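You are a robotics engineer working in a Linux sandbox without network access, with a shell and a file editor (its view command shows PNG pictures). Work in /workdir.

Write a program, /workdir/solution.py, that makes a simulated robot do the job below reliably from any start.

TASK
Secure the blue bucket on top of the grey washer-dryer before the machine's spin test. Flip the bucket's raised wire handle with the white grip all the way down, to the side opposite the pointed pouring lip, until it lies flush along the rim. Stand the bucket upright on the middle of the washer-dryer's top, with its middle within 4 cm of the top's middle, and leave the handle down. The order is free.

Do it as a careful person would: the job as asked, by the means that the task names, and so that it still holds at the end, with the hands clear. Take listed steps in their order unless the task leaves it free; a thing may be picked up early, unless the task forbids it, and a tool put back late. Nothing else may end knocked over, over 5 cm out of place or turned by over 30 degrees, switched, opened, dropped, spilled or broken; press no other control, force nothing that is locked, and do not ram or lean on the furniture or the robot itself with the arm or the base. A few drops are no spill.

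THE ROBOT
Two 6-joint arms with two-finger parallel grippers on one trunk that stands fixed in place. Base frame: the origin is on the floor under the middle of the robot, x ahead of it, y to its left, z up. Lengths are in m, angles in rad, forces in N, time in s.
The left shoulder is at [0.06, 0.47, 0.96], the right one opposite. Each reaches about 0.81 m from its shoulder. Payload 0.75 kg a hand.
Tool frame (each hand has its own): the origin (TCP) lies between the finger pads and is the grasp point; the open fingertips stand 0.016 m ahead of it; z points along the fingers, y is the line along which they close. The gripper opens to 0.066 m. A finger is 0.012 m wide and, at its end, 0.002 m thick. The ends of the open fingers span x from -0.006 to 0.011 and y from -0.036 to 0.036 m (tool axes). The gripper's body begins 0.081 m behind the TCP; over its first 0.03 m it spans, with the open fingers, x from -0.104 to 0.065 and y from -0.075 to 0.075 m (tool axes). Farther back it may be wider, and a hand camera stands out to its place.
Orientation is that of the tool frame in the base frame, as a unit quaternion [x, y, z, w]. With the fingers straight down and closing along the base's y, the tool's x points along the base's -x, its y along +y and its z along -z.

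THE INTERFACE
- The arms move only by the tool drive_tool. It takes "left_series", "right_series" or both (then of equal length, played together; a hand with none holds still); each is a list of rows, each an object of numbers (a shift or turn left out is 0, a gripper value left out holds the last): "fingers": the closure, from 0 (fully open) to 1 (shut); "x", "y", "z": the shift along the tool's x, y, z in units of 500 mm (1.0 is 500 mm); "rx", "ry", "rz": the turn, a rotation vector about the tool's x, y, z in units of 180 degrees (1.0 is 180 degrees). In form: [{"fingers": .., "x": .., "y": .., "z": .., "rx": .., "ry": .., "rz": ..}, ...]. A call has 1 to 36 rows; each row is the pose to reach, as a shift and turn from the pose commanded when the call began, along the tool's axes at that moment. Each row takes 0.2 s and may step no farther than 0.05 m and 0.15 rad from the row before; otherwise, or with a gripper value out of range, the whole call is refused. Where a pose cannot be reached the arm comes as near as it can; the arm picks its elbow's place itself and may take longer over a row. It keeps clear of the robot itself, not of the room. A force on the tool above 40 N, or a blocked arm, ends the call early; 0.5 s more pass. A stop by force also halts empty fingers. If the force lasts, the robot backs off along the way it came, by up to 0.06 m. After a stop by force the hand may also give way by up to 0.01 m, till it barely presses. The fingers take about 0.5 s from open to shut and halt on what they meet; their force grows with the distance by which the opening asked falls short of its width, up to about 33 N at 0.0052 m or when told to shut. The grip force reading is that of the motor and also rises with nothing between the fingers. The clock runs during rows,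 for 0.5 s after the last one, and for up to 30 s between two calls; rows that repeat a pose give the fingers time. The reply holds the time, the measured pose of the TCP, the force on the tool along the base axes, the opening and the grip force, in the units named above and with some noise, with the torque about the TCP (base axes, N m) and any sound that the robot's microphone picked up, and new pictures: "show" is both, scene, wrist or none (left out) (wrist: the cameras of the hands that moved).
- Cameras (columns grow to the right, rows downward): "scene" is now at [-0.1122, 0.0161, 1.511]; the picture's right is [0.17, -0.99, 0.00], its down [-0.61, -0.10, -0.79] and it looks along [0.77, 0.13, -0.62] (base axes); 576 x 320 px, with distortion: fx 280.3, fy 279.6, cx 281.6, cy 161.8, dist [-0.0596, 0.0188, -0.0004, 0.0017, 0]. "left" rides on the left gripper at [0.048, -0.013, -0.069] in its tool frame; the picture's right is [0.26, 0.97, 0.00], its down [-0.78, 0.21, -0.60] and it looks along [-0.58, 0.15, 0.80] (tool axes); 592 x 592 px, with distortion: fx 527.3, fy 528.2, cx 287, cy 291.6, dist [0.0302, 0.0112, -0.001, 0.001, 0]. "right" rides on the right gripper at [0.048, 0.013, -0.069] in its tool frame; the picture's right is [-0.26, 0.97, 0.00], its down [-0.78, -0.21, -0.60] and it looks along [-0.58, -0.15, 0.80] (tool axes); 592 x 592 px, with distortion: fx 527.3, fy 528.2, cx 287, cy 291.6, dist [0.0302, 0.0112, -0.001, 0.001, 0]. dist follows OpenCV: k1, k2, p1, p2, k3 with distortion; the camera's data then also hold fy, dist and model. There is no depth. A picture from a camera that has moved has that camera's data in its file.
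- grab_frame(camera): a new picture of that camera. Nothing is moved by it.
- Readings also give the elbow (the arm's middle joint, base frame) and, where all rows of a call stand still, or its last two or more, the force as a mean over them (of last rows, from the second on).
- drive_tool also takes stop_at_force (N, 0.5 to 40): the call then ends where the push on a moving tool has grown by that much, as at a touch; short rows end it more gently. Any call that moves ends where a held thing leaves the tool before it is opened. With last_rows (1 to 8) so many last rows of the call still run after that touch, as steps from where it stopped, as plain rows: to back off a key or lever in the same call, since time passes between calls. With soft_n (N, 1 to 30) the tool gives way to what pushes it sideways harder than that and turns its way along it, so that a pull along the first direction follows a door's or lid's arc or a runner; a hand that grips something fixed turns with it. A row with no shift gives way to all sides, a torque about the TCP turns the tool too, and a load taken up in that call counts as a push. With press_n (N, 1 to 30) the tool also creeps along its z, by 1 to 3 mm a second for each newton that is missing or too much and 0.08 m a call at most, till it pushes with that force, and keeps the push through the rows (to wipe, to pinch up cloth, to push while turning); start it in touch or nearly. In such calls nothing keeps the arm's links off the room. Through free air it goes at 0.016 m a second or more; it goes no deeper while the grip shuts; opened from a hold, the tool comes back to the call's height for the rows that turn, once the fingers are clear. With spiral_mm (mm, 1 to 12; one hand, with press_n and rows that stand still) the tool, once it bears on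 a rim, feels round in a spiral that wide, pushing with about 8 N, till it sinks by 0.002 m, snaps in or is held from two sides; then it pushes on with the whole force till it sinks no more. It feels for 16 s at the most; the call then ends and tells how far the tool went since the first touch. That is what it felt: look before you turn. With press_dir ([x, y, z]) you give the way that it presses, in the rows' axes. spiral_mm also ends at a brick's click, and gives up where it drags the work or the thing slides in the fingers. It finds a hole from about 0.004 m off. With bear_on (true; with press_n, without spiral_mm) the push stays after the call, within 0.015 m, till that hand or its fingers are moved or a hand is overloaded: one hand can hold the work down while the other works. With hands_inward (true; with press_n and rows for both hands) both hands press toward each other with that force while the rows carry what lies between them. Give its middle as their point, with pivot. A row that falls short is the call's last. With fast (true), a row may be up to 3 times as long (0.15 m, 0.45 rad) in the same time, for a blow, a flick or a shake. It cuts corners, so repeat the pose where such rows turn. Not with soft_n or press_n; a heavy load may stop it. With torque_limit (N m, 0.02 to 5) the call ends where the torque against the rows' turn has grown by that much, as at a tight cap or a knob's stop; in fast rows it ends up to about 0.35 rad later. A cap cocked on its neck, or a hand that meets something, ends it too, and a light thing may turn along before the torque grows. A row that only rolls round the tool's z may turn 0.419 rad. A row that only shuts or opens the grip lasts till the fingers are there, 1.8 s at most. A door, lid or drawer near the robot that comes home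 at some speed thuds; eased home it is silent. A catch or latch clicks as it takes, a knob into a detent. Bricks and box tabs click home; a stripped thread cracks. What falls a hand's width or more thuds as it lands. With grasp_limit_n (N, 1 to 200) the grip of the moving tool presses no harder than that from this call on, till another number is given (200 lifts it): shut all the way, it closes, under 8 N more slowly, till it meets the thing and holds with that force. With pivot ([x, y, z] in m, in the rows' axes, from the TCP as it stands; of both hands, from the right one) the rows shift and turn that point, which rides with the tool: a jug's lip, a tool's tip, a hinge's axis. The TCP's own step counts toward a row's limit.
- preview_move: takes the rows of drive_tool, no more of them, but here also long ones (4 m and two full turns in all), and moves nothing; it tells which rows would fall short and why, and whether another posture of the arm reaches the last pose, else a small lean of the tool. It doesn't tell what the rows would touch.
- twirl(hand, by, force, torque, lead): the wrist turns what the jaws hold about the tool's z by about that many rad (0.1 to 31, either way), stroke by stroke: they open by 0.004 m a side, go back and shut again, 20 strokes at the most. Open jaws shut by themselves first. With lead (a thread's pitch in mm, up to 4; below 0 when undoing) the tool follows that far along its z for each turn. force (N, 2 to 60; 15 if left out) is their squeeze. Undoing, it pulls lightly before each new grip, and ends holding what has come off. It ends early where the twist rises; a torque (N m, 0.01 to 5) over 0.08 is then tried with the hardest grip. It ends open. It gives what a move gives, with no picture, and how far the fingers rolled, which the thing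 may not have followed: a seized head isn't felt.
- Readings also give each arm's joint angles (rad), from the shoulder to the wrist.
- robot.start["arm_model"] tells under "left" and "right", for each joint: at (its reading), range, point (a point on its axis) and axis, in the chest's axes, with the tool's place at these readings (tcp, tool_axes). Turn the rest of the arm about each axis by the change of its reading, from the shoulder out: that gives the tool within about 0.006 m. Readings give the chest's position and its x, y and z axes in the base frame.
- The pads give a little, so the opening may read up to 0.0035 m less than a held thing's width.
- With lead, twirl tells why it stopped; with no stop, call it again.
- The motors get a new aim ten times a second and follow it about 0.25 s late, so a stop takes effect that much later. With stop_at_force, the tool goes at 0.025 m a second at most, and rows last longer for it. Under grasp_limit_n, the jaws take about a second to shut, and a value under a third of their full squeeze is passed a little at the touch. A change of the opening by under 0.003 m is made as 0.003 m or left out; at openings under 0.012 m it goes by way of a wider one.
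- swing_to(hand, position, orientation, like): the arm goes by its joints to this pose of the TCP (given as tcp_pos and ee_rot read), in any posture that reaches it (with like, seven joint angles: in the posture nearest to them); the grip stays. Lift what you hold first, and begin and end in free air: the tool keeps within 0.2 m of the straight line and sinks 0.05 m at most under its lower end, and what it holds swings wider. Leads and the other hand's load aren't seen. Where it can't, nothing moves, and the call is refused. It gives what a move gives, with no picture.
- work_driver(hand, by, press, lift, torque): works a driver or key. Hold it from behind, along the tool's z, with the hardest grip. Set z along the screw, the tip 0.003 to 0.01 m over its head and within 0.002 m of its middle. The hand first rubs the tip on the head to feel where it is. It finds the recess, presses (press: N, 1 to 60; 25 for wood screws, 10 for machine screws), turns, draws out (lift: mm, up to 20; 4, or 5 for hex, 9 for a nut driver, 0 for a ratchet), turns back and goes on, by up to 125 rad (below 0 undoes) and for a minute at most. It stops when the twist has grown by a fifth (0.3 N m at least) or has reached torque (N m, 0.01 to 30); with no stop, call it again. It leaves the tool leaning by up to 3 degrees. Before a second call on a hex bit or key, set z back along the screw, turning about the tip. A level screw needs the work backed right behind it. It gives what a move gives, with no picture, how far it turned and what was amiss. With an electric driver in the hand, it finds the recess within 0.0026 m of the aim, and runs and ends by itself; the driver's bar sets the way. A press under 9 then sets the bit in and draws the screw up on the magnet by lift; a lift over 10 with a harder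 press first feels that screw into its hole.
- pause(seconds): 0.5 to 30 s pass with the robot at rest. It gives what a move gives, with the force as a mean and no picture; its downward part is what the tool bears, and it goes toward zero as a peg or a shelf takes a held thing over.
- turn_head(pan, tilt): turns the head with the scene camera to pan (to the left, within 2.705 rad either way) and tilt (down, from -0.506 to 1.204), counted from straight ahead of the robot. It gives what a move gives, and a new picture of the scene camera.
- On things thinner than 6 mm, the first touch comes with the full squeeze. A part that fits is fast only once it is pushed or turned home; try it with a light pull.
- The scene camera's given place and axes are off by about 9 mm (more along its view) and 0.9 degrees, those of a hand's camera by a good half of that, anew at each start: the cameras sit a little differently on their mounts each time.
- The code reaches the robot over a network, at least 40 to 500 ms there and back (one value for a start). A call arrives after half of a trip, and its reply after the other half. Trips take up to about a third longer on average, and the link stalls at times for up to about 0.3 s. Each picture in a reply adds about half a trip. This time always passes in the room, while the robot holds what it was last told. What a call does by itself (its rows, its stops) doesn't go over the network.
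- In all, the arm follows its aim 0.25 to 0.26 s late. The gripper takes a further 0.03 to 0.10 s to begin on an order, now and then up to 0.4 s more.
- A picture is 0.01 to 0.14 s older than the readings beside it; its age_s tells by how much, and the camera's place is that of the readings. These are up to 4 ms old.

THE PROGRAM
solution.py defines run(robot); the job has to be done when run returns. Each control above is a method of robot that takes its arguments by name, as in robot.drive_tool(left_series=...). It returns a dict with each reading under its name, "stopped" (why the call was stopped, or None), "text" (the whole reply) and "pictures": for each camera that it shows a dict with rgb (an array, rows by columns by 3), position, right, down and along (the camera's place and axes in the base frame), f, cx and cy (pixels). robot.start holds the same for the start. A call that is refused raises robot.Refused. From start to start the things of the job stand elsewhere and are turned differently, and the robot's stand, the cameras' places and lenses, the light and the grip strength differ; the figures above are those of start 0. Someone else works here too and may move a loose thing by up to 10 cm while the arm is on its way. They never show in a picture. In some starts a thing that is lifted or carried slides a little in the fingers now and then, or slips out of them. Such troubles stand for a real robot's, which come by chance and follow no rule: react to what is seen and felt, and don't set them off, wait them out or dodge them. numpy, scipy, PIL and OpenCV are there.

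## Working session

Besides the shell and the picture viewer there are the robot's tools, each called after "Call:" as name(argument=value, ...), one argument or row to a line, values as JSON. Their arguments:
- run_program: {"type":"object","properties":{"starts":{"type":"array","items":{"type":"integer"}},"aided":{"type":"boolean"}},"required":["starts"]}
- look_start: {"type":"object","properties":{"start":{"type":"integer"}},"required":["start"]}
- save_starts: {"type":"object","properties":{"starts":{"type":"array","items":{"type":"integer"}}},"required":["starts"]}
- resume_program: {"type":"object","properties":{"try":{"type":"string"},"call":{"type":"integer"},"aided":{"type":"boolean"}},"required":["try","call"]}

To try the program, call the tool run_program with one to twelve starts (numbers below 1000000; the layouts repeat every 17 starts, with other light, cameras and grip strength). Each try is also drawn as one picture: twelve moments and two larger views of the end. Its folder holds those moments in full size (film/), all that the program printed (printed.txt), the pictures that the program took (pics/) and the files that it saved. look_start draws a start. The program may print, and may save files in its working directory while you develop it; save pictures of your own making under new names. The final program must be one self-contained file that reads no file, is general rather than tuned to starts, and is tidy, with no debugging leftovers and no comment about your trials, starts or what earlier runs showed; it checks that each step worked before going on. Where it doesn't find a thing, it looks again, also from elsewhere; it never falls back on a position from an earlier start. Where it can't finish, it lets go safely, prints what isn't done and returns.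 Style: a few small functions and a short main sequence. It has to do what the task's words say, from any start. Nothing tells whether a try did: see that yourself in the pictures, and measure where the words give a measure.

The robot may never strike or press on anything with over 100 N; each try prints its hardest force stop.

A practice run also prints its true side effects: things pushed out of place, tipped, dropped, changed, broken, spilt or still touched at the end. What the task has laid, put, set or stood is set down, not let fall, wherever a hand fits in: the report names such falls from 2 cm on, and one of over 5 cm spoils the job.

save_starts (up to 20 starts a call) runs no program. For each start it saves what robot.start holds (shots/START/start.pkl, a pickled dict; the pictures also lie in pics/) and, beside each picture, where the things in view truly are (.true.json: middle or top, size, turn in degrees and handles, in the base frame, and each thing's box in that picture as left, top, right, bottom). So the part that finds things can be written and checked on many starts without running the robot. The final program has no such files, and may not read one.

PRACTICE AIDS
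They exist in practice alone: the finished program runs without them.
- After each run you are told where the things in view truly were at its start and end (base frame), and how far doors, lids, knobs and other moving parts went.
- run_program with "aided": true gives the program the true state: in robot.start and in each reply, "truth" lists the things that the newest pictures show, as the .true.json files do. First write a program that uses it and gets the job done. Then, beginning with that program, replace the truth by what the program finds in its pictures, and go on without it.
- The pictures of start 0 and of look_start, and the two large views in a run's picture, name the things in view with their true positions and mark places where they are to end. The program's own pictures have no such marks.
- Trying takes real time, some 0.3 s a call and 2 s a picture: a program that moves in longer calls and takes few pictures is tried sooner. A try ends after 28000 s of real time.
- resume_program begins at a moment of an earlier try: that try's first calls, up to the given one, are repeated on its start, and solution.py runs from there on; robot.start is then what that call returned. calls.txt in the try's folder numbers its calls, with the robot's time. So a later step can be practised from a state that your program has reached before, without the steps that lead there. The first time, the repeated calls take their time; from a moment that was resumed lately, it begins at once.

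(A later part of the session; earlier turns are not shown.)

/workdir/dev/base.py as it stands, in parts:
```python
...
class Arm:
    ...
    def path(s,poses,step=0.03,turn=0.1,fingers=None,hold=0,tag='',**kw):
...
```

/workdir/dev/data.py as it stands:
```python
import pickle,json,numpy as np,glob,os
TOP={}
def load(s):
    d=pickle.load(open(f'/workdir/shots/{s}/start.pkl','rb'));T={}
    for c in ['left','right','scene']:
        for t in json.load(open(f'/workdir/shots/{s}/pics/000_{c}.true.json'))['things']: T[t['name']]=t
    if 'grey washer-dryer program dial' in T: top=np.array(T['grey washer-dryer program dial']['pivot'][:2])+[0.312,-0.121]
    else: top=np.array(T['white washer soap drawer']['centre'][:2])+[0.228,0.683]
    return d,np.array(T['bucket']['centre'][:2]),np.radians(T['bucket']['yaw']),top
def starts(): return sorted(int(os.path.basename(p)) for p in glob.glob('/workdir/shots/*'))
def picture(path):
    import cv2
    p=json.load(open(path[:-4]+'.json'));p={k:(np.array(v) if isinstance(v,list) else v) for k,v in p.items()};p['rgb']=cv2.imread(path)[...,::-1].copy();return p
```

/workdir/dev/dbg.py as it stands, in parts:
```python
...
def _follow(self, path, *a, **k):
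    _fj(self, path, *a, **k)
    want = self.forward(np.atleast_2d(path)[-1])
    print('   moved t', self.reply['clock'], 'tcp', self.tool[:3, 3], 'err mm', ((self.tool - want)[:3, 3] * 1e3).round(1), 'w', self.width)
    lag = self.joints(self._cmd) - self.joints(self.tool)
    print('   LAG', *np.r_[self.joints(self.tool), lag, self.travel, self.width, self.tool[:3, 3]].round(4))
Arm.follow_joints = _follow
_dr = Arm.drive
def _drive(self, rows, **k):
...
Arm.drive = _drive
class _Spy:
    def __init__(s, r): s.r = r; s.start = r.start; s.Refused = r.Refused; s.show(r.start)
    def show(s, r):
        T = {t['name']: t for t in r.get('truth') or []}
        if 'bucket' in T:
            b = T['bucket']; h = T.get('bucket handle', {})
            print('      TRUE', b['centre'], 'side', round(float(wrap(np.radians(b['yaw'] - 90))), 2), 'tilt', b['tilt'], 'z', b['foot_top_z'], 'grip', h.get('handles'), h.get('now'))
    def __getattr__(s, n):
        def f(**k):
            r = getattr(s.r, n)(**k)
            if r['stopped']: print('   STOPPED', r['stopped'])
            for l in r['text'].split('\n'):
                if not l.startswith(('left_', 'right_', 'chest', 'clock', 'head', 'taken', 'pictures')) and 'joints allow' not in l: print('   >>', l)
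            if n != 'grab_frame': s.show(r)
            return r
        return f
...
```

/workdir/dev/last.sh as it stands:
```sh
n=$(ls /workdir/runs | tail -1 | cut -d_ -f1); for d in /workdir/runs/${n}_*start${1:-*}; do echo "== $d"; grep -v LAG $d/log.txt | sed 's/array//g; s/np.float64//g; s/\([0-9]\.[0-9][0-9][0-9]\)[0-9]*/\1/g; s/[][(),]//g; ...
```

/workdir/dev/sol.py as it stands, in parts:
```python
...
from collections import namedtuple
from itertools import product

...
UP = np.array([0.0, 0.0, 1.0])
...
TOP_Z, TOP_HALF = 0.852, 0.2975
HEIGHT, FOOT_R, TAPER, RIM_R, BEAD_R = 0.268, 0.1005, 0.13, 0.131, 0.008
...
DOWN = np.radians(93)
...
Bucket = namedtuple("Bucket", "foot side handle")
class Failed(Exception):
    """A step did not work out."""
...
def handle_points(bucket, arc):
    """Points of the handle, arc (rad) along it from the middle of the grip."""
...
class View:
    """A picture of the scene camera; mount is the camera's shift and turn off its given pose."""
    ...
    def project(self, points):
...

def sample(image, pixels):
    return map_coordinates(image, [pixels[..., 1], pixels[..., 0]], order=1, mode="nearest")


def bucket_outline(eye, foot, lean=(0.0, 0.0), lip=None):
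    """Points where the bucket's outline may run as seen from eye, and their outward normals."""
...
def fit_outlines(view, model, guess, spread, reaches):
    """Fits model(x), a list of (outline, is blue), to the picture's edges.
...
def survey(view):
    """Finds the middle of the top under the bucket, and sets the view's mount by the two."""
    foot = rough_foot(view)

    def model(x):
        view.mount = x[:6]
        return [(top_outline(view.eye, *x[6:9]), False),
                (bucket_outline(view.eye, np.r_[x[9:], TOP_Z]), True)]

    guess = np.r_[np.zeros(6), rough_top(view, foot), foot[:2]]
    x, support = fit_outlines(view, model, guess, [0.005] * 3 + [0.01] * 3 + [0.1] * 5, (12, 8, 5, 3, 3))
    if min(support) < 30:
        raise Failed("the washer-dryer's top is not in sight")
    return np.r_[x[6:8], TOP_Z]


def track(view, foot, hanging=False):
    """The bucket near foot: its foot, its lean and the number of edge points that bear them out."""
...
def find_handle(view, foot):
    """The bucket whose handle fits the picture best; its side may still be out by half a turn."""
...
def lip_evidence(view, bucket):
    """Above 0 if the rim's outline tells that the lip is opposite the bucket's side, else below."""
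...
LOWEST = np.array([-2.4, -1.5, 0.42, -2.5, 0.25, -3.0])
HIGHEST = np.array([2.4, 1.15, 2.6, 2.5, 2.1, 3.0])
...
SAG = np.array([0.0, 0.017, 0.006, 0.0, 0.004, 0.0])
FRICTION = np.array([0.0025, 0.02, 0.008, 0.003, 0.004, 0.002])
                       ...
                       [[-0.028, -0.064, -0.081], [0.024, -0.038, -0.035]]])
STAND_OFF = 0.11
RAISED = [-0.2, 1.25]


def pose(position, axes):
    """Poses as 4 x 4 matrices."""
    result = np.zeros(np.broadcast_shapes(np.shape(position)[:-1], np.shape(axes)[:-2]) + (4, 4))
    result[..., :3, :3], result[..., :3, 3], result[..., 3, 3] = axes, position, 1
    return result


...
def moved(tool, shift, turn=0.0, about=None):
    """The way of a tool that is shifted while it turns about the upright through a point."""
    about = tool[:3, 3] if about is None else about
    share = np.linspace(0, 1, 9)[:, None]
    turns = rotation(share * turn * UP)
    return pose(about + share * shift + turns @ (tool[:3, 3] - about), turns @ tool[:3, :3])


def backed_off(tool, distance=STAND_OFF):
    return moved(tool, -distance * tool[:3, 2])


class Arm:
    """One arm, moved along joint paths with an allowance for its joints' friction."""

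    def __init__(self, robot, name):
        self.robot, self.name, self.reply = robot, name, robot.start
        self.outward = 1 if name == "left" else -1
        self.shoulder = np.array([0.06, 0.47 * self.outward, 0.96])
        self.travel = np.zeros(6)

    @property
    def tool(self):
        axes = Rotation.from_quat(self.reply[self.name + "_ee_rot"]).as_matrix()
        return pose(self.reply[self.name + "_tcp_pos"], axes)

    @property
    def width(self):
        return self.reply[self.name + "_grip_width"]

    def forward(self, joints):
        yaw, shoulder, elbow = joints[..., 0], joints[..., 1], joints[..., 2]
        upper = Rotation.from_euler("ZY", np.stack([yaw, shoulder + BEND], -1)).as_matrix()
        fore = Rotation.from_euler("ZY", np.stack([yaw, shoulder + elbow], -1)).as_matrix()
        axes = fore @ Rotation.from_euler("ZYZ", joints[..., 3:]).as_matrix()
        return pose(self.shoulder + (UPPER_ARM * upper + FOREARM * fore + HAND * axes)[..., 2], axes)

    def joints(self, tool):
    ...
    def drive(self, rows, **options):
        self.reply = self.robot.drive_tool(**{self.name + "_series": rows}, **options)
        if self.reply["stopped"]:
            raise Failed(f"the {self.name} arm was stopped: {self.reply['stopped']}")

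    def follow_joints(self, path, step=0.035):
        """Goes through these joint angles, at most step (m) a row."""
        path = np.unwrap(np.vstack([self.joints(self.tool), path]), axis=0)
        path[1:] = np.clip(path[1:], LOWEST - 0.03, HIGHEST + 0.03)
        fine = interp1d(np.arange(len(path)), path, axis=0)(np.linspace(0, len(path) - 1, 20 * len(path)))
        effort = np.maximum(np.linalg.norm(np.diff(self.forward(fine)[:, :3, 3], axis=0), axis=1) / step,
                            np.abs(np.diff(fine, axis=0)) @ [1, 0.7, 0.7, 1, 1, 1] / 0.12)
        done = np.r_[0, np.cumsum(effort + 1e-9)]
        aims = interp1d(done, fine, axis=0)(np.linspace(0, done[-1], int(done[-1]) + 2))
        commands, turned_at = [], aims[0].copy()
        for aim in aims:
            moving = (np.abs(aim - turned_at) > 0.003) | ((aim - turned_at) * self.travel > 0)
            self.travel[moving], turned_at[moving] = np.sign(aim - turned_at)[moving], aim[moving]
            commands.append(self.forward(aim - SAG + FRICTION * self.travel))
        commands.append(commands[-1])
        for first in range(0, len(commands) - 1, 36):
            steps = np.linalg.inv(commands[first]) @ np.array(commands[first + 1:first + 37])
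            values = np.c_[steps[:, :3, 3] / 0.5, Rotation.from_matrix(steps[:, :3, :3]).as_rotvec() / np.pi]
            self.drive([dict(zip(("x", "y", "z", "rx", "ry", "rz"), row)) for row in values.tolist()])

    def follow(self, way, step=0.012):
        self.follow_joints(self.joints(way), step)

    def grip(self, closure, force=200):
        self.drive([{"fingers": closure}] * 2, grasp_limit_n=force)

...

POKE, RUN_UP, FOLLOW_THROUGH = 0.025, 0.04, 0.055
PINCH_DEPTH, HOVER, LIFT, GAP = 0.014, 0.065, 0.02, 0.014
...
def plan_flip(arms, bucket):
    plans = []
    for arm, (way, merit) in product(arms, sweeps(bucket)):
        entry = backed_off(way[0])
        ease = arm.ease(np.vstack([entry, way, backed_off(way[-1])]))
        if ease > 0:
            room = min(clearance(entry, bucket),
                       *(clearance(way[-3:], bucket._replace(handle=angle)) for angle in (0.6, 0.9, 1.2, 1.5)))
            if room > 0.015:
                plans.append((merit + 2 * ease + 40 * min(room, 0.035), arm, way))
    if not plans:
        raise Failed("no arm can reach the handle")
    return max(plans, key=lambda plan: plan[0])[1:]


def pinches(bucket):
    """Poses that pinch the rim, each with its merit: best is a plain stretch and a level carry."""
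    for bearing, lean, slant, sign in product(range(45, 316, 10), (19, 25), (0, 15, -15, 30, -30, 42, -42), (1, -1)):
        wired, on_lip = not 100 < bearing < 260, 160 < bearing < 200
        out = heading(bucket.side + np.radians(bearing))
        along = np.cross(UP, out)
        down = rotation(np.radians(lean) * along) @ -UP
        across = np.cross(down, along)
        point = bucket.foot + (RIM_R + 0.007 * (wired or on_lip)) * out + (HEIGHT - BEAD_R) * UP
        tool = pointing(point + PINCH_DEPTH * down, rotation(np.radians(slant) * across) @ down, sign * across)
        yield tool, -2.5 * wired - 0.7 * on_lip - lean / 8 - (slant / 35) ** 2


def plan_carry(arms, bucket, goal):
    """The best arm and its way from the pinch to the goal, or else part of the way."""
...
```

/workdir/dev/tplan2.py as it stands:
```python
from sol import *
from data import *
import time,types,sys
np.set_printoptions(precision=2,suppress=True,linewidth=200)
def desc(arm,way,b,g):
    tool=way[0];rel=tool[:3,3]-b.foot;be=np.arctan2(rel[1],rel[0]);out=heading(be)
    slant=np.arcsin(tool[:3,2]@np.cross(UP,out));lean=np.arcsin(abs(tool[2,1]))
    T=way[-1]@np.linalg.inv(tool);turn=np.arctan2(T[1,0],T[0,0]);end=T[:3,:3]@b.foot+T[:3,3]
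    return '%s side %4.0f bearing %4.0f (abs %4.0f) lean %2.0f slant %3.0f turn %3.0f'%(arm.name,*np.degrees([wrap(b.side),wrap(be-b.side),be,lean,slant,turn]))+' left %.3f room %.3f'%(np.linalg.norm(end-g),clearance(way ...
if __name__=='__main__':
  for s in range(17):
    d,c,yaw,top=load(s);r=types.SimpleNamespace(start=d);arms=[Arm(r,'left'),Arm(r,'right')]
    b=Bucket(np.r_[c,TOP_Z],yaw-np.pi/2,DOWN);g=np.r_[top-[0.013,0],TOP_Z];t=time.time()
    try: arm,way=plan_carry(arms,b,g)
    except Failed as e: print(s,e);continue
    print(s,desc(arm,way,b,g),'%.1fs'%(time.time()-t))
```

```bash
cd /workdir/dev; sed -i 's/-2.5 \* wired/-5 * wired/' plan.py; cat see.py arm.py plan.py > sol.py; python tplan2.py | sed -n '2p'
cat > job.py <<'E'


# ---------------------------------------------------------------- the job

class Eyes:
    """Keeps the middle of the top and the bucket as they were last seen."""

    def __init__(self, robot):
        self.robot, self.mount, self.middle, self.bucket = robot, np.zeros(6), None, None

    def picture(self, camera="scene"):
        return self.robot.grab_frame(camera=camera)["pictures"][camera]

    def look(self):
        """Finds the top and the bucket anew, turning the head if they are not in sight."""
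        for pan in (None, 0.2, 0.7, -0.3):
            if pan is not None:
                self.robot.turn_head(pan=pan, tilt=0.65)
            view = View(self.picture(), np.zeros(6))
            try:
                self.middle, foot = survey(view)
            except Failed:
                continue
            self.mount = view.mount
            return self.orient(view, find_handle(view, foot))
        raise Failed("the bucket on the washer-dryer is not in sight")

    def orient(self, view, bucket):
        """Settles at which end the lip is, by this view and by what was seen before."""
        known = 15 * np.cos(bucket.side - self.bucket.side) if self.bucket else 0
        print('   lip', lip_evidence(view, bucket), known)  # DEBUG
        if lip_evidence(view, bucket) + known < 0:
            bucket = Bucket(bucket.foot, bucket.side + np.pi, -bucket.handle)
        self.bucket = bucket
        return bucket

    def peek(self, arm):
        """Takes a closer look at the lip, from above, with the camera of a hand."""
        x, y, _ = self.bucket.foot - arm.shoulder
        arm.transit(np.r_[np.arctan2(y, x), PEEK, 2.88 * arm.outward])
        bucket = self.look()
        view = View(halved(self.picture(arm.name)), np.zeros(6))
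        support = align(view, bucket.foot)
        print('   peek', support, view.mount)  # DEBUG
        return self.orient(view, bucket) if support > 30 else bucket

    def check_unmoved(self):
        foot, _, support = track(View(self.picture(), self.mount), self.bucket.foot)
        print('   unmoved', foot - self.bucket.foot, support)  # DEBUG
        if support < 25 or np.linalg.norm(foot - self.bucket.foot) > 0.008:
            raise Failed("the bucket has been moved")

    def gap(self, foot):
        """How far the lowest point of the bucket, which hangs near foot, is above the top."""
        foot, lean, support = track(View(self.picture(), self.mount), foot, hanging=True)
        print('   gap', foot, np.degrees(lean), support, foot[2] - FOOT_R * np.linalg.norm(lean) - TOP_Z)  # DEBUG
        return foot[2] - FOOT_R * np.linalg.norm(lean) - TOP_Z


def approach(arm, eyes, tool, distance):
    """Brings the tool in along its fingers, making sure on the way that the bucket stays put."""
    entry = backed_off(tool, distance)[::-1]
    arm.transit(arm.joints(entry[0]))
    for part in (entry[:3], entry[3:]):
        eyes.check_unmoved()
        arm.follow(part)


def flip_handle(arms, eyes):
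    """Tips the handle away from the lip with the shut fingers."""
    nearest = min(arms, key=lambda arm: np.linalg.norm(eyes.bucket.foot - arm.shoulder))
    with nearest.at_work(OPEN):
        bucket = eyes.peek(nearest)
    arm, way = plan_flip(arms, bucket)
    with arm.at_work(SHUT, STAND_OFF):
        approach(arm, eyes, way[0], STAND_OFF)
        eyes.check_unmoved()
        arm.follow(way)


def move_bucket(arms, eyes):
    """Carries the bucket by its rim, just above the top, and sets it down in the middle."""
    arm, way = plan_carry(arms, eyes.bucket, eyes.middle)
    with arm.at_work(OPEN, HOVER):
        approach(arm, eyes, way[0], HOVER)
        try:
            arm.grip(SHUT)
            arm.carry(raised(way[:1], LIFT))
            lift = LIFT + np.clip(GAP - eyes.gap(eyes.bucket.foot + GAP * UP), 0, 0.015)
            for leg in (way[:1], way[1:3], way[3:6], way[6:]):
                arm.carry(raised(leg, lift))
        finally:
            arm.set_down(way[0][2, 3])


def left_to_do(eyes, tolerance):
    bucket = eyes.bucket
    checks = {"the handle is not down on the side opposite the lip": bucket and bucket.handle == DOWN,
              "the bucket is not on the middle of the top": bucket and np.linalg.norm(bucket.foot - eyes.middle) < tolerance}
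    return [what for what, done in checks.items() if not done]


def run(robot):
    arms, eyes = [Arm(robot, "left"), Arm(robot, "right")], Eyes(robot)
    for _ in range(10):
        try:
            bucket = eyes.look()
            print('LOOK', eyes.middle, bucket)  # DEBUG
            if abs(bucket.handle) < DOWN:
                flip_handle(arms, eyes)
            elif np.linalg.norm(bucket.foot - eyes.middle) > 0.022:
                move_bucket(arms, eyes)
            else:
                break
        except (Failed, robot.Refused) as trouble:
            print("Trouble:", trouble)
    for what in left_to_do(eyes, 0.04):
        print("Not done:", what)
E
python - <<'E'
s=open('arm.py').read()
s=s[:s.index('    def grip(')]
s=s.replace("STAND_OFF = 0.11\nRAISED = [-0.2, 1.25]\n","RAISED, PEEK = [-0.2, 1.25], [-0.6, 1.4, 0.0, 0.95]\nOPEN, SHUT = 0, 1\n")
s=s.replace('''def backed_off(tool, distance=STAND_OFF):
    return moved(tool, -distance * tool[:3, 2])
''','''def backed_off(tool, distance):
    return moved(tool, -distance * tool[:3, 2])


def raised(way, height):
    return pose(way[..., :3, 3] + height * UP, way[..., :3, :3])
''')
s=s.replace('''        if self.reply["stopped"]:
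''','''        if self.reply["stopped"]:
            self.travel = SAG / FRICTION
''')
s=s.replace('''    @property
    def width(self):
        return self.reply[self.name + "_grip_width"]
''','''    @property
    def holding(self):
        return 0.0015 < self.reply[self.name + "_grip_width"] < 0.05
''')
s+='''    def grip(self, closure):
        self.drive([{"fingers": closure}] * 2)

    def transit(self, end):
        """Goes to these joint angles by rising, swinging round and sinking."""
        now = self.joints(self.tool)
        self.follow_joints([np.r_[now[0], RAISED, now[3:]], np.r_[end[0], RAISED, end[3:]], end])

    def carry(self, way):
        if not self.holding:
            raise Failed("the rim is not between the fingers")
        self.follow(way, 0.007)

    def set_down(self, height):
        """Lowers what the hand holds, if anything, till the tool is at this height, and lets go."""
        try:
            for _ in range(3):
                if self.holding and self.tool[2, 3] > height + 0.003:
                    self.carry(raised(self.tool, height - 0.004 - self.tool[2, 3]))
        finally:
            if self.holding:
                self.grip(OPEN)

    @contextmanager
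    def at_work(self, closure, retreat=0.0):
        """Readies the fingers; whatever happens then, the hand backs off and parks out of the way."""
        self.grip(closure)
        try:
            yield
        finally:
            with suppress(Failed):
                self.follow(backed_off(self.tool, retreat))
            self.transit(np.r_[0.3 * self.outward, RAISED, 0.0, 0.6, 0.0])
'''
s=s.replace('''        path = np.unwrap(np.vstack([self.joints(self.tool), path]), axis=0)
        path[1:] = np.clip(path[1:], LOWEST - 0.03, HIGHEST + 0.03)
''','''        path = np.vstack([self.joints(self.tool), np.clip(path, LOWEST - 0.03, HIGHEST + 0.03)])
''')
s=s.replace('''        self.follow_joints(self.joints(way), step)
''','''        self.follow_joints(np.unwrap(np.vstack([self.joints(self.tool), self.joints(way)]), axis=0), step)
''')
open('arm.py','w').write(s)
s=open('plan.py').read()
s=s.replace("POKE, RUN_UP, FOLLOW_THROUGH = 0.025, 0.04, 0.055","STAND_OFF, POKE, RUN_UP, FOLLOW_THROUGH = 0.11, 0.025, 0.04, 0.055")
s=s.replace("backed_off(way[0])","backed_off(way[0], STAND_OFF)").replace("backed_off(way[-1])","backed_off(way[-1], STAND_OFF)")
open('plan.py','w').write(s)
s=open('see.py').read()
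s=s.replace("from itertools import product","from contextlib import contextmanager, suppress\nfrom itertools import product")
s=s.replace('''def sample(image''','''def halved(picture):
    lens = {name: picture[name] / 2 for name in ("f", "fy", "cx", "cy")}
    return {**picture, **lens, "rgb": cv2.pyrDown(np.asarray(picture["rgb"], np.float32))}


def sample(image''')
s=s.replace('''    """Finds the middle of the top under the bucket, and sets the view's mount by the two."""''','''    """Finds the middle of the top and the bucket's foot, and sets the view's mount by the two."""''')
s=s.replace("    return np.r_[x[6:8], TOP_Z]\n",'''    return np.r_[x[6:8], TOP_Z], np.r_[x[9:], TOP_Z]


def align(view, foot):
    """Sets the view's mount by the bucket at foot; gives the number of edge points that bear it out."""
    def model(x):
        view.mount = x
        return [(bucket_outline(view.eye, foot), True)]

    return fit_outlines(view, model, np.zeros(6), [0.01] * 3 + [0.06] * 3, (36, 24, 12, 6, 4, 3))[1][0]
''')
open('see.py','w').write(s)
s=open('dbg.py').read()
s=s.replace("'w', self.width)","'w', self.reply[self.name + '_grip_width'], 'F', np.linalg.norm(self.reply[self.name + '_ft_force']).round())")
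a=s.index("    lag = self.joints"); b=s.index("Arm.follow_joints = _follow")
s=s[:a]+s[b:]
a=s.index("_dr = Arm.drive"); b=s.index("class _Spy")
s=s[:a]+s[b:]
open('dbg.py','w').write(s)
E
cat > mk.sh <<'E'
cd /workdir/dev; cat see.py arm.py plan.py job.py > sol.py
if [ "$1" = final ]; then grep -v '# DEBUG' sol.py > ../solution.py; else cat sol.py dbg.py > ../solution.py; fi
python -c "import ast;ast.parse(open('/workdir/solution.py').read())"
E
sh mk.sh
```

```text
1 left side  114 bearing  105 (abs -141) lean 19 slant  30 turn  -0 left 0.000 room 0.021[-1.12  0.65  0.58  0.4   1.45 -0.09][-0.74  0.61  0.66  0.21  1.3   0.24] 0.5s
```

Call:
run_program(
  starts=[1,3,6,14],
  aided=true,
)

```text
start 1: the program ran to its end; ended at 56 s after 53 calls; force stops 0; side effects: none; picture: runs/013_start1/film.png
truly, at the start (base frame, m): bucket handle middle [0.49, 0.047, 1.23], turned to 0.0 degrees (shut 93.0, open -93.0); bucket middle [0.49, 0.047, 0.984], turned -156.0 degrees; grey washer-dryer power button middle [0.337, 0.341, 0.817], slid to -0.0 (shut 0.0, open 0.002); masking tape strip middle [0.368, -0.528, 0.792], turned -90.0 degrees; grey washer-dryer program dial middle [0.327, 0.286, 0.797], turned to 45.0 degrees (shut 0.0, open 315.0); white washer soap drawer middle [0.423, -0.518, 0.77], slid to 0.0 (shut 0.0, open 0.17); masking tape strip middle [0.338, 0.171, 0.831], turned -90.0 degrees
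truly, at the end (base frame, m): bucket handle middle [0.49, 0.047, 1.23], turned to 0.0 degrees (shut 93.0, open -93.0); bucket middle [0.49, 0.047, 0.984], turned -156.0 degrees; masking tape strip middle [0.368, -0.528, 0.792], turned -90.0 degrees; white washer soap drawer middle [0.423, -0.518, 0.77], slid to 0.0 (shut 0.0, open 0.17)
truly, parts that move: bucket handle turns from 93 (shut) to -93 (open) degrees: 0 at the start, 0 to 0 on the way, 0 at the end; grey washer-dryer power button slides from 0 (shut) to 2 (open) mm: -0 at the start, -0 to -0 on the way, -0 at the end; grey washer-dryer program dial turns from 0 (shut) to 315 (open) degrees: 45 at the start, 45 to 45 on the way, 45 at the end; white washer soap drawer slides from 0 (shut) to 170 (open) mm: 0 at the start, 0 to 0 on the way, 0 at the end

start 3: the program ran to its end; ended at 43 s after 55 calls; force stops 0; side effects: none; picture: runs/013_start3/film.png
truly, at the start (base frame, m): bucket handle middle [0.421, -0.006, 1.23], turned to 0.0 degrees (shut 93.0, open -93.0); bucket middle [0.421, -0.006, 0.984], turned -84.0 degrees; slim washer power button middle [0.326, 0.679, 0.801], slid to -0.0 (shut 0.0, open 0.002); masking tape strip middle [0.318, -0.678, 0.792], turned -90.0 degrees; slim washer prewash button middle [0.326, 0.713, 0.799], slid to -0.0 (shut 0.0, open 0.002); white washer soap drawer middle [0.373, -0.668, 0.77], slid to 0.0 (shut 0.0, open 0.17)
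truly, at the end (base frame, m): bucket handle middle [0.421, -0.006, 1.23], turned to 0.0 degrees (shut 93.0, open -93.0); bucket middle [0.421, -0.006, 0.984], turned -84.0 degrees; slim washer power button middle [0.326, 0.679, 0.801], slid to -0.0 (shut 0.0, open 0.002); slim washer prewash button middle [0.326, 0.713, 0.799], slid to -0.0 (shut 0.0, open 0.002); grey washer-dryer power button middle [0.287, 0.191, 0.817], slid to -0.0 (shut 0.0, open 0.002)
truly, parts that move: bucket handle turns from 93 (shut) to -93 (open) degrees: 0 at the start, 0 to 0 on the way, 0 at the end; slim washer power button slides from 0 (shut) to 2 (open) mm: -0 at the start, -0 to -0 on the way, -0 at the end; slim washer prewash button slides from 0 (shut) to 2 (open) mm: -0 at the start, -0 to -0 on the way, -0 at the end; white washer soap drawer slides from 0 (shut) to 170 (open) mm: 0 at the start, 0 to 0 on the way, 0 at the end; grey washer-dryer power button slides from 0 (shut) to 2 (open) mm: -0 at the start, -0 to -0 on the way, -0 at the end

start 6: the program ran to its end; ended at 38 s after 53 calls; force stops 0; side effects: none; picture: runs/013_start6/film.png
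truly, at the start (base frame, m): bucket handle middle [0.476, 0.128, 1.23], turned to 0.0 degrees (shut 93.0, open -93.0); bucket middle [0.476, 0.128, 0.984], turned 59.0 degrees; masking tape strip middle [0.318, -0.478, 0.792], turned -90.0 degrees; grey washer-dryer program dial middle [0.277, 0.336, 0.797], turned to 45.0 degrees (shut 0.0, open 315.0); white washer soap drawer middle [0.373, -0.468, 0.77], slid to 0.0 (shut 0.0, open 0.17); masking tape strip middle [0.288, 0.221, 0.831], turned -90.0 degrees; white washer program dial middle [0.308, -0.669, 0.777], turned to 108.0 degrees (shut 0.0, open 324.0)
truly, at the end (base frame, m): bucket handle middle [0.476, 0.128, 1.23], turned to 0.0 degrees (shut 93.0, open -93.0); bucket middle [0.476, 0.128, 0.984], turned 59.0 degrees; masking tape strip middle [0.318, -0.478, 0.792], turned -90.0 degrees; white washer soap drawer middle [0.373, -0.468, 0.77], slid to 0.0 (shut 0.0, open 0.17); white washer program dial middle [0.308, -0.669, 0.777], turned to 108.0 degrees (shut 0.0, open 324.0)
truly, parts that move: bucket handle turns from 93 (shut) to -93 (open) degrees: 0 at the start, 0 to 0 on the way, 0 at the end; grey washer-dryer program dial turns from 0 (shut) to 315 (open) degrees: 45 at the start, 45 to 45 on the way, 45 at the end; white washer soap drawer slides from 0 (shut) to 170 (open) mm: 0 at the start, 0 to 0 on the way, 0 at the end; white washer program dial turns from 0 (shut) to 324 (open) degrees: 108 at the start, 108 to 108 on the way, 108 at the end

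start 14: the program ran to its end; ended at 41 s after 55 calls; force stops 0; side effects: none; picture: runs/013_start14/film.png
truly, at the start (base frame, m): bucket handle middle [0.531, 0.041, 1.23], turned to 0.0 degrees (shut 93.0, open -93.0); bucket middle [0.531, 0.041, 0.984], turned -41.0 degrees; masking tape strip middle [0.318, -0.578, 0.792], turned -90.0 degrees; white washer soap drawer middle [0.373, -0.568, 0.77], slid to 0.0 (shut 0.0, open 0.17); grey washer-dryer program dial middle [0.277, 0.236, 0.797], turned to 45.0 degrees (shut 0.0, open 315.0)
truly, at the end (base frame, m): bucket handle middle [0.531, 0.041, 1.23], turned to 0.0 degrees (shut 93.0, open -93.0); bucket middle [0.531, 0.041, 0.984], turned -41.0 degrees; masking tape strip middle [0.318, -0.578, 0.792], turned -90.0 degrees; white washer soap drawer middle [0.373, -0.568, 0.77], slid to 0.0 (shut 0.0, open 0.17)
truly, parts that move: bucket handle turns from 93 (shut) to -93 (open) degrees: 0 at the start, 0 to 0 on the way, 0 at the end; white washer soap drawer slides from 0 (shut) to 170 (open) mm: 0 at the start, 0 to 0 on the way, 0 at the end; grey washer-dryer program dial turns from 0 (shut) to 315 (open) degrees: 45 at the start, 45 to 45 on the way, 45 at the end
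```

```bash
cd /workdir; sh dev/last.sh
```

```text
== /workdir/runs/013_start1
 TRUE 0.49 0.047 0.984 side 1.99 tilt 0 z 0.852 1.117 grip 0.49 0.047 1.243 0.0
 lip 48.673 0
LOOK 0.621 0.178 0.852 Bucketfoot=0.475 0.058 0.852 side=1.989 handle=0.0
 moved t 13.7 tcp 0.265 0.269 1.42 err mm -2.3 4.9 5.7 w 0.066 F 16.0
 lip 50.554 15.0
 peek 39.426 0.01 -0.012 -0.012 -0.036 -0.025 -0.008
 lip 19.153 15.0
 moved t 16.8 tcp 0.265 0.269 1.42 err mm 0.2 -0.2 -0.7 w 0.066 F 13.0
Trouble: row 1 steps farther than a row can; nothing moved
 lip 49.778 15.0
LOOK 0.62 0.178 0.852 Bucketfoot=0.475 0.058 0.852 side=1.989 handle=0.0
 moved t 21.3 tcp 0.265 0.269 1.419 err mm -0.2 0.1 -0.2 w 0.066 F 9.0
Trouble: row 1 steps farther than a row can; nothing moved
 lip -50.336 -15.0
LOOK 0.62 0.178 0.852 Bucketfoot=0.475 0.058 0.852 side=8.272 handle=-0.0
 moved t 25.4 tcp 0.265 0.27 1.419 err mm 0. 0.1 -0.1 w 0.066 F 7.0
Trouble: row 1 steps farther than a row can; nothing moved
 lip 49.706 15.0
LOOK 0.62 0.178 0.852 Bucketfoot=0.475 0.057 0.852 side=1.989 handle=0.0
 moved t 29.9 tcp 0.264 0.27 1.419 err mm -0.1 0.1 0. w 0.066 F 7.0
Trouble: row 1 steps farther than a row can; nothing moved
 lip -49.825 -15.0
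LOOK 0.62 0.179 0.852 Bucketfoot=0.475 0.058 0.852 side=8.272 handle=-0.0
 moved t 34.3 tcp 0.264 0.27 1.419 err mm 0. 0.2 0. w 0.066 F 5.0
Trouble: row 1 steps farther than a row can; nothing moved
 lip 50.000 15.0
LOOK 0.62 0.178 0.852 Bucketfoot=0.475 0.058 0.852 side=1.989 handle=0.0
 moved t 38.6 tcp 0.264 0.27 1.419 err mm -0.1 -0. 0.1 w 0.066 F 4.0
Trouble: row 1 steps farther than a row can; nothing moved
 lip 49.325 15.0
LOOK 0.62 0.178 0.852 Bucketfoot=0.475 0.058 0.852 side=1.989 handle=0.0
 moved t 43.0 tcp 0.264 0.27 1.419 err mm -0.1 0. 0.1 w 0.066 F 4.0
Trouble: row 1 steps farther than a row can; nothing moved
 lip 49.933 15.0
LOOK 0.62 0.178 0.852 Bucketfoot=0.475 0.058 0.852 side=1.989 handle=0.0
 moved t 47.1 tcp 0.264 0.271 1.419 err mm -0.1 -0. 0.1 w 0.066 F 2.0
Trouble: row 1 steps farther than a row can; nothing moved
 lip 50.210 15.0
LOOK 0.62 0.178 0.852 Bucketfoot=0.474 0.058 0.852 side=1.989 handle=0.0
 moved t 51.5 tcp 0.264 0.271 1.419 err mm 0. 0.1 0. w 0.066 F 2.0
Trouble: row 1 steps farther than a row can; nothing moved
 lip 49.187 15.0
LOOK 0.621 0.178 0.852 Bucketfoot=0.475 0.058 0.852 side=1.989 handle=0.0
 moved t 55.7 tcp 0.264 0.271 1.419 err mm -0.1 0. 0. w 0.066 F 2.0
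Trouble: row 1 steps farther than a row can; nothing moved
Not done: the handle is not down on the side opposite the lip
Not done: the bucket is not on the middle of the top
== /workdir/runs/013_start14
 TRUE 0.531 0.041 0.984 side -2.29 tilt 0 z 0.852 1.117 grip 0.531 0.041 1.243 0.0
 lip -8.210 0
LOOK 0.593 0.115 0.852 Bucketfoot=0.538 0.041 0.852 side=3.979 handle=-0.0
 moved t 12.2 tcp 0.275 0.28 1.419 err mm -1.8 5.2 4.4 w 0.066 F 15.0
 lip -10.932 -15.0
 peek 81.002 -0.003 -0.003 0.013 0.016 -0.084 0.066
 lip 24.874 15.0
 moved t 14.0 tcp 0.276 0.28 1.419 err mm 0.1 -0. -0.3 w 0.066 F 14.0
Trouble: row 1 steps farther than a row can; nothing moved
 lip -10.806 -15.0
LOOK 0.593 0.115 0.852 Bucketfoot=0.538 0.041 0.852 side=3.979 handle=-0.0
 moved t 18.6 tcp 0.265 0.285 1.42 err mm -12.2 10.1 5. w 0.066 F 15.0
 lip 10.848 15.0
 peek 83.676 -0.002 -0.003 0.013 0.017 -0.083 0.068
 lip 28.422 15.0
 moved t 20.4 tcp 0.265 0.285 1.419 err mm -0.4 -0.3 -0.5 w 0.066 F 10.0
Trouble: row 1 steps farther than a row can; nothing moved
 lip -10.943 -15.0
LOOK 0.592 0.115 0.852 Bucketfoot=0.538 0.041 0.852 side=3.979 handle=-0.0
 moved t 22.9 tcp 0.265 0.285 1.419 err mm 0. 0. -0.1 w 0.066 F 9.0
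Trouble: row 1 steps farther than a row can; nothing moved
 lip -10.921 -15.0
LOOK 0.592 0.115 0.852 Bucketfoot=0.538 0.041 0.852 side=3.979 handle=-0.0
 moved t 25.8 tcp 0.265 0.285 1.419 err mm -0.1 0.1 0. w 0.066 F 9.0
Trouble: row 1 steps farther than a row can; nothing moved
 lip 10.732 15.0
LOOK 0.592 0.115 0.852 Bucketfoot=0.538 0.041 0.852 side=3.979 handle=0.0
 moved t 28.3 tcp 0.265 0.285 1.419 err mm 0. 0.1 0. w 0.066 F 6.0
Trouble: row 1 steps farther than a row can; nothing moved
 lip -10.884 -15.0
LOOK 0.592 0.115 0.852 Bucketfoot=0.538 0.041 0.852 side=3.979 handle=-0.0
 moved t 30.9 tcp 0.264 0.285 1.419 err mm 0. -0. -0. w 0.066 F 6.0
Trouble: row 1 steps farther than a row can; nothing moved
 lip 11.010 15.0
LOOK 0.592 0.115 0.852 Bucketfoot=0.538 0.041 0.852 side=3.979 handle=0.0
 moved t 33.5 tcp 0.264 0.286 1.419 err mm 0. 0.2 0. w 0.066 F 5.0
Trouble: row 1 steps farther than a row can; nothing moved
 lip -10.817 -15.0
LOOK 0.592 0.115 0.852 Bucketfoot=0.538 0.041 0.852 side=3.979 handle=-0.0
 moved t 36.0 tcp 0.264 0.286 1.419 err mm -0.1 -0. 0. w 0.066 F 4.0
Trouble: row 1 steps farther than a row can; nothing moved
 lip -10.656 -15.0
LOOK 0.592 0.115 0.852 Bucketfoot=0.539 0.041 0.852 side=3.979 handle=-0.0
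 moved t 38.6 tcp 0.264 0.286 1.419 err mm -0.1 0.1 0.1 w 0.066 F 4.0
Trouble: row 1 steps farther than a row can; nothing moved
 lip -10.766 -15.0
LOOK 0.592 0.115 0.852 Bucketfoot=0.538 0.041 0.852 side=3.979 handle=-0.0
 moved t 41.3 tcp 0.264 0.286 1.419 err mm -0. 0.1 0. w 0.066 F 5.0
Trouble: row 1 steps farther than a row can; nothing moved
Not done: the handle is not down on the side opposite the lip
Not done: the bucket is not on the middle of the top
== /workdir/runs/013_start3
 TRUE 0.421 -0.006 0.984 side -3.04 tilt 0 z 0.852 1.117 grip 0.421 -0.006 1.243 0.0
 lip -26.477 0
LOOK 0.592 0.009 0.852 Bucketfoot= 0.426 -0.011 0.852 side=3.246 handle=-0.0
 moved t 12.4 tcp 0.24 -0.249 1.421 err mm -2.4 -6.6 6.1 w 0.066 F 12.0
 lip -26.228 -15.0
 peek 67.097 0.001 -0.005 0.003 -0.003 0.052 -0.016
 lip 9.456 15.0
 moved t 14.2 tcp 0.24 -0.249 1.42 err mm -0. -0. -0.4 w 0.066 F 11.0
Trouble: row 1 steps farther than a row can; nothing moved
 lip -26.614 -15.0
LOOK 0.591 0.007 0.852 Bucketfoot= 0.426 -0.012 0.852 side=3.246 handle=-0.0
 moved t 19.0 tcp 0.233 -0.254 1.421 err mm -9.4 -12. 6.6 w 0.066 F 13.0
 lip -26.433 -15.0
 peek 65.966 -0.008 -0.012 -0.007 -0.014 0.067 -0.017
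 lip 18.669 15.0
 moved t 20.6 tcp 0.233 -0.254 1.421 err mm -0.1 -0.2 -0.5 w 0.066 F 12.0
Trouble: row 1 steps farther than a row can; nothing moved
 lip -26.511 -15.0
LOOK 0.591 0.008 0.852 Bucketfoot= 0.426 -0.011 0.852 side=3.246 handle=-0.034
 moved t 23.4 tcp 0.233 -0.254 1.42 err mm 0. -0.1 -0.1 w 0.066 F 10.0
Trouble: row 1 steps farther than a row can; nothing moved
 lip 26.675 15.0
LOOK 0.592 0.008 0.852 Bucketfoot= 0.426 -0.011 0.852 side=3.246 handle=0.0
 moved t 26.1 tcp 0.232 -0.254 1.42 err mm -0.1 -0.1 -0.1 w 0.066 F 8.0
Trouble: row 1 steps farther than a row can; nothing moved
 lip -26.156 -15.0
LOOK 0.592 0.008 0.852 Bucketfoot= 0.426 -0.011 0.852 side=3.246 handle=-0.0
 moved t 29.0 tcp 0.232 -0.254 1.42 err mm 0. 0. 0. w 0.066 F 7.0
Trouble: row 1 steps farther than a row can; nothing moved
 lip -26.573 -15.0
LOOK 0.592 0.008 0.852 Bucketfoot= 0.426 -0.011 0.852 side=3.246 handle=-0.0
 moved t 31.6 tcp 0.232 -0.255 1.42 err mm -0.1 -0.1 0. w 0.066 F 6.0
Trouble: row 1 steps farther than a row can; nothing moved
 lip -26.161 -15.0
LOOK 0.592 0.008 0.852 Bucketfoot= 0.426 -0.011 0.852 side=3.246 handle=-0.0
 moved t 34.4 tcp 0.232 -0.255 1.42 err mm -0.1 0. 0. w 0.066 F 6.0
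Trouble: row 1 steps farther than a row can; nothing moved
 lip -26.644 -15.0
LOOK 0.592 0.008 0.852 Bucketfoot= 0.426 -0.011 0.852 side=3.246 handle=-0.0
 moved t 37.7 tcp 0.232 -0.255 1.42 err mm -0.1 0. 0. w 0.066 F 5.0
Trouble: row 1 steps farther than a row can; nothing moved
 lip -26.361 -15.0
LOOK 0.592 0.008 0.852 Bucketfoot= 0.426 -0.011 0.852 side=3.246 handle=-0.0
 moved t 40.4 tcp 0.231 -0.255 1.42 err mm 0. -0.1 0.1 w 0.066 F 5.0
Trouble: row 1 steps farther than a row can; nothing moved
 lip -26.612 -15.0
LOOK 0.592 0.008 0.852 Bucketfoot= 0.426 -0.011 0.852 side=3.246 handle=-0.0
 moved t 42.9 tcp 0.231 -0.255 1.42 err mm -0.1 -0.1 0. w 0.066 F 4.0
Trouble: row 1 steps farther than a row can; nothing moved
Not done: the handle is not down on the side opposite the lip
Not done: the bucket is not on the middle of the top
== /workdir/runs/013_start6
 TRUE 0.476 0.128 0.984 side -0.54 tilt 0 z 0.852 1.117 grip 0.476 0.128 1.243 0.0
 lip 7.498 0
LOOK 0.573 0.231 0.852 Bucketfoot=0.464 0.141 0.852 side=5.759 handle=0.034
 moved t 12.2 tcp 0.284 0.291 1.417 err mm -2.5 5. 2.6 w 0.066 F 15.0
 lip 8.311 15.0
 peek 53.198 0.008 -0.011 -0.015 -0.003 -0.003 -0.009
 lip 8.440 15.0
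 moved t 14.1 tcp 0.284 0.291 1.417 err mm 0. 0. -0.2 w 0.066 F 13.0
Trouble: row 1 steps farther than a row can; nothing moved
 lip 8.465 15.0
LOOK 0.573 0.231 0.852 Bucketfoot=0.464 0.141 0.852 side=5.759 handle=0.069
 moved t 16.6 tcp 0.283 0.291 1.417 err mm -0.1 -0. -0. w 0.066 F 11.0
Trouble: row 1 steps farther than a row can; nothing moved
 lip 8.428 15.0
LOOK 0.573 0.231 0.852 Bucketfoot=0.464 0.141 0.852 side=5.759 handle=0.069
 moved t 19.4 tcp 0.283 0.291 1.417 err mm -0.1 0.1 0. w 0.066 F 9.0
Trouble: row 1 steps farther than a row can; nothing moved
 lip 8.231 15.0
LOOK 0.573 0.231 0.852 Bucketfoot=0.464 0.141 0.852 side=5.759 handle=0.069
 moved t 22.1 tcp 0.283 0.291 1.417 err mm 0.2 -0.2 0. w 0.066 F 8.0
Trouble: row 1 steps farther than a row can; nothing moved
 lip 8.385 15.0
LOOK 0.573 0.231 0.852 Bucketfoot=0.464 0.141 0.852 side=5.759 handle=0.069
 moved t 24.9 tcp 0.283 0.291 1.417 err mm -0.1 -0. 0.1 w 0.066 F 7.0
Trouble: row 1 steps farther than a row can; nothing moved
 lip 8.437 15.0
LOOK 0.573 0.231 0.852 Bucketfoot=0.464 0.141 0.852 side=5.759 handle=0.069
 moved t 27.7 tcp 0.283 0.291 1.417 err mm -0.1 0.1 -0. w 0.066 F 6.0
Trouble: row 1 steps farther than a row can; nothing moved
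 lip 8.465 15.0
LOOK 0.573 0.231 0.852 Bucketfoot=0.464 0.141 0.852 side=5.759 handle=0.069
 moved t 30.3 tcp 0.283 0.291 1.417 err mm -0.2 0.1 0. w 0.066 F 6.0
Trouble: row 1 steps farther than a row can; nothing moved
 lip 8.613 15.0
LOOK 0.573 0.231 0.852 Bucketfoot=0.464 0.142 0.852 side=5.759 handle=0.069
 moved t 33.0 tcp 0.283 0.291 1.417 err mm -0. 0.1 0.1 w 0.066 F 4.0
Trouble: row 1 steps farther than a row can; nothing moved
 lip 8.551 15.0
LOOK 0.573 0.231 0.852 Bucketfoot=0.464 0.141 0.852 side=5.759 handle=0.069
 moved t 35.6 tcp 0.282 0.291 1.417 err mm -0.1 0.1 0.1 w 0.066 F 4.0
Trouble: row 1 steps farther than a row can; nothing moved
 lip 8.203 15.0
LOOK 0.573 0.231 0.852 Bucketfoot=0.464 0.141 0.852 side=5.759 handle=0.069
 moved t 38.2 tcp 0.282 0.291 1.417 err mm -0.1 0.1 0. w 0.066 F 4.0
Trouble: row 1 steps farther than a row can; nothing moved
Not done: the handle is not down on the side opposite the lip
Not done: the bucket is not on the middle of the top
```

```bash
cd /workdir/dev; python - <<'E'
s=open('arm.py').read()
a=s.index("    def follow_joints("); b=s.index("    def follow(")
s=s[:a]+'''    def with_friction(self, path):
        """The joint commands under which the arm truly goes along this finely cut path."""
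        commands, turned_at = [], path[0].copy()
        for joints in path:
            change = joints - turned_at
            moving = (np.abs(change) > 0.003) | (change * self.travel > 0)
            self.travel[moving], turned_at[moving] = np.sign(change[moving]), joints[moving]
            commands.append(joints - SAG + FRICTION * self.travel)
        return np.array(commands)

    def follow_joints(self, path, step=0.035):
        """Goes through these joint angles, at most step (m) a row."""
        path = np.vstack([self.joints(self.tool), np.clip(path, LOWEST - 0.03, HIGHEST + 0.03)])
        commands = self.with_friction(resampled(path, np.full(len(path) - 1, 30)))
        shifts = np.linalg.norm(np.diff(self.forward(commands)[:, :3, 3], axis=0), axis=1)
        turns = np.abs(np.diff(commands, axis=0)).sum(axis=1)
        aims = self.forward(resampled(commands, np.maximum(shifts / step, turns / 0.14)))
        aims = np.vstack([aims, aims[-1:]])
        for first in range(0, len(aims) - 1, 36):
            steps = np.linalg.inv(aims[first]) @ aims[first + 1:first + 37]
            values = np.c_[steps[:, :3, 3] / 0.5, Rotation.from_matrix(steps[:, :3, :3]).as_rotvec() / np.pi]
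            self.drive([dict(zip(("x", "y", "z", "rx", "ry", "rz"), row)) for row in values.tolist()])

'''+s[b:]
s=s.replace('''class Arm:''','''def resampled(path, lengths):
    """The path, whose pieces have these lengths, in even steps no longer than 1."""
    done = np.r_[0, np.cumsum(lengths + 1e-9)]
    return interp1d(done, path, axis=0)(np.linspace(0, done[-1], int(done[-1]) + 2))


class Arm:''')
open('arm.py','w').write(s)
E
sh mk.sh
cat > tpeek.py <<'E'
from sol import *
from data import *
import sys
ims=[]
for d in sys.argv[1:]:
    fs=sorted(glob.glob(d+'/pics/*.png'));i=[k for k,f in enumerate(fs) if 'scene' not in f and '000_' not in f][0]
    v=View(picture(fs[i-1]),np.zeros(6));m,foot=survey(v);b=find_handle(v,foot)
    if lip_evidence(v,b)<0: b=Bucket(foot,b.side+np.pi,-b.handle)
    h=View(halved(picture(fs[i])),np.zeros(6));su=align(h,foot);print(d,su,lip_evidence(v,b),lip_evidence(h,b))
    im=cv2.imread(fs[i])
    for p in h.project(bucket_outline(h.eye,foot,lip=b.side+np.pi)[0]): cv2.circle(im,tuple(np.round(p*2).astype(int)),1,(0,0,255),-1)
    for p in h.project(handle_points(b,np.radians(np.arange(-90,91,5)))): cv2.circle(im,tuple(np.round(p*2).astype(int)),1,(0,255,0),-1)
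    ims.append(im)
while len(ims)%3: ims.append(ims[0]*0)
cv2.imwrite('m0.png',np.vstack([np.hstack(ims[k:k+3]) for k in range(0,len(ims),3)]))
E
python tpeek.py ../runs/013*
```

```text
../runs/013_start1 39.42654516968941 50.55439650029041 19.153666316654103
../runs/013_start14 81.00257389689119 10.932847573367805 24.874331652715945
../runs/013_start3 67.0970533755299 26.22816053626056 9.456909709743172
../runs/013_start6 53.19844056809458 8.3112015001022 8.440982069349037
```

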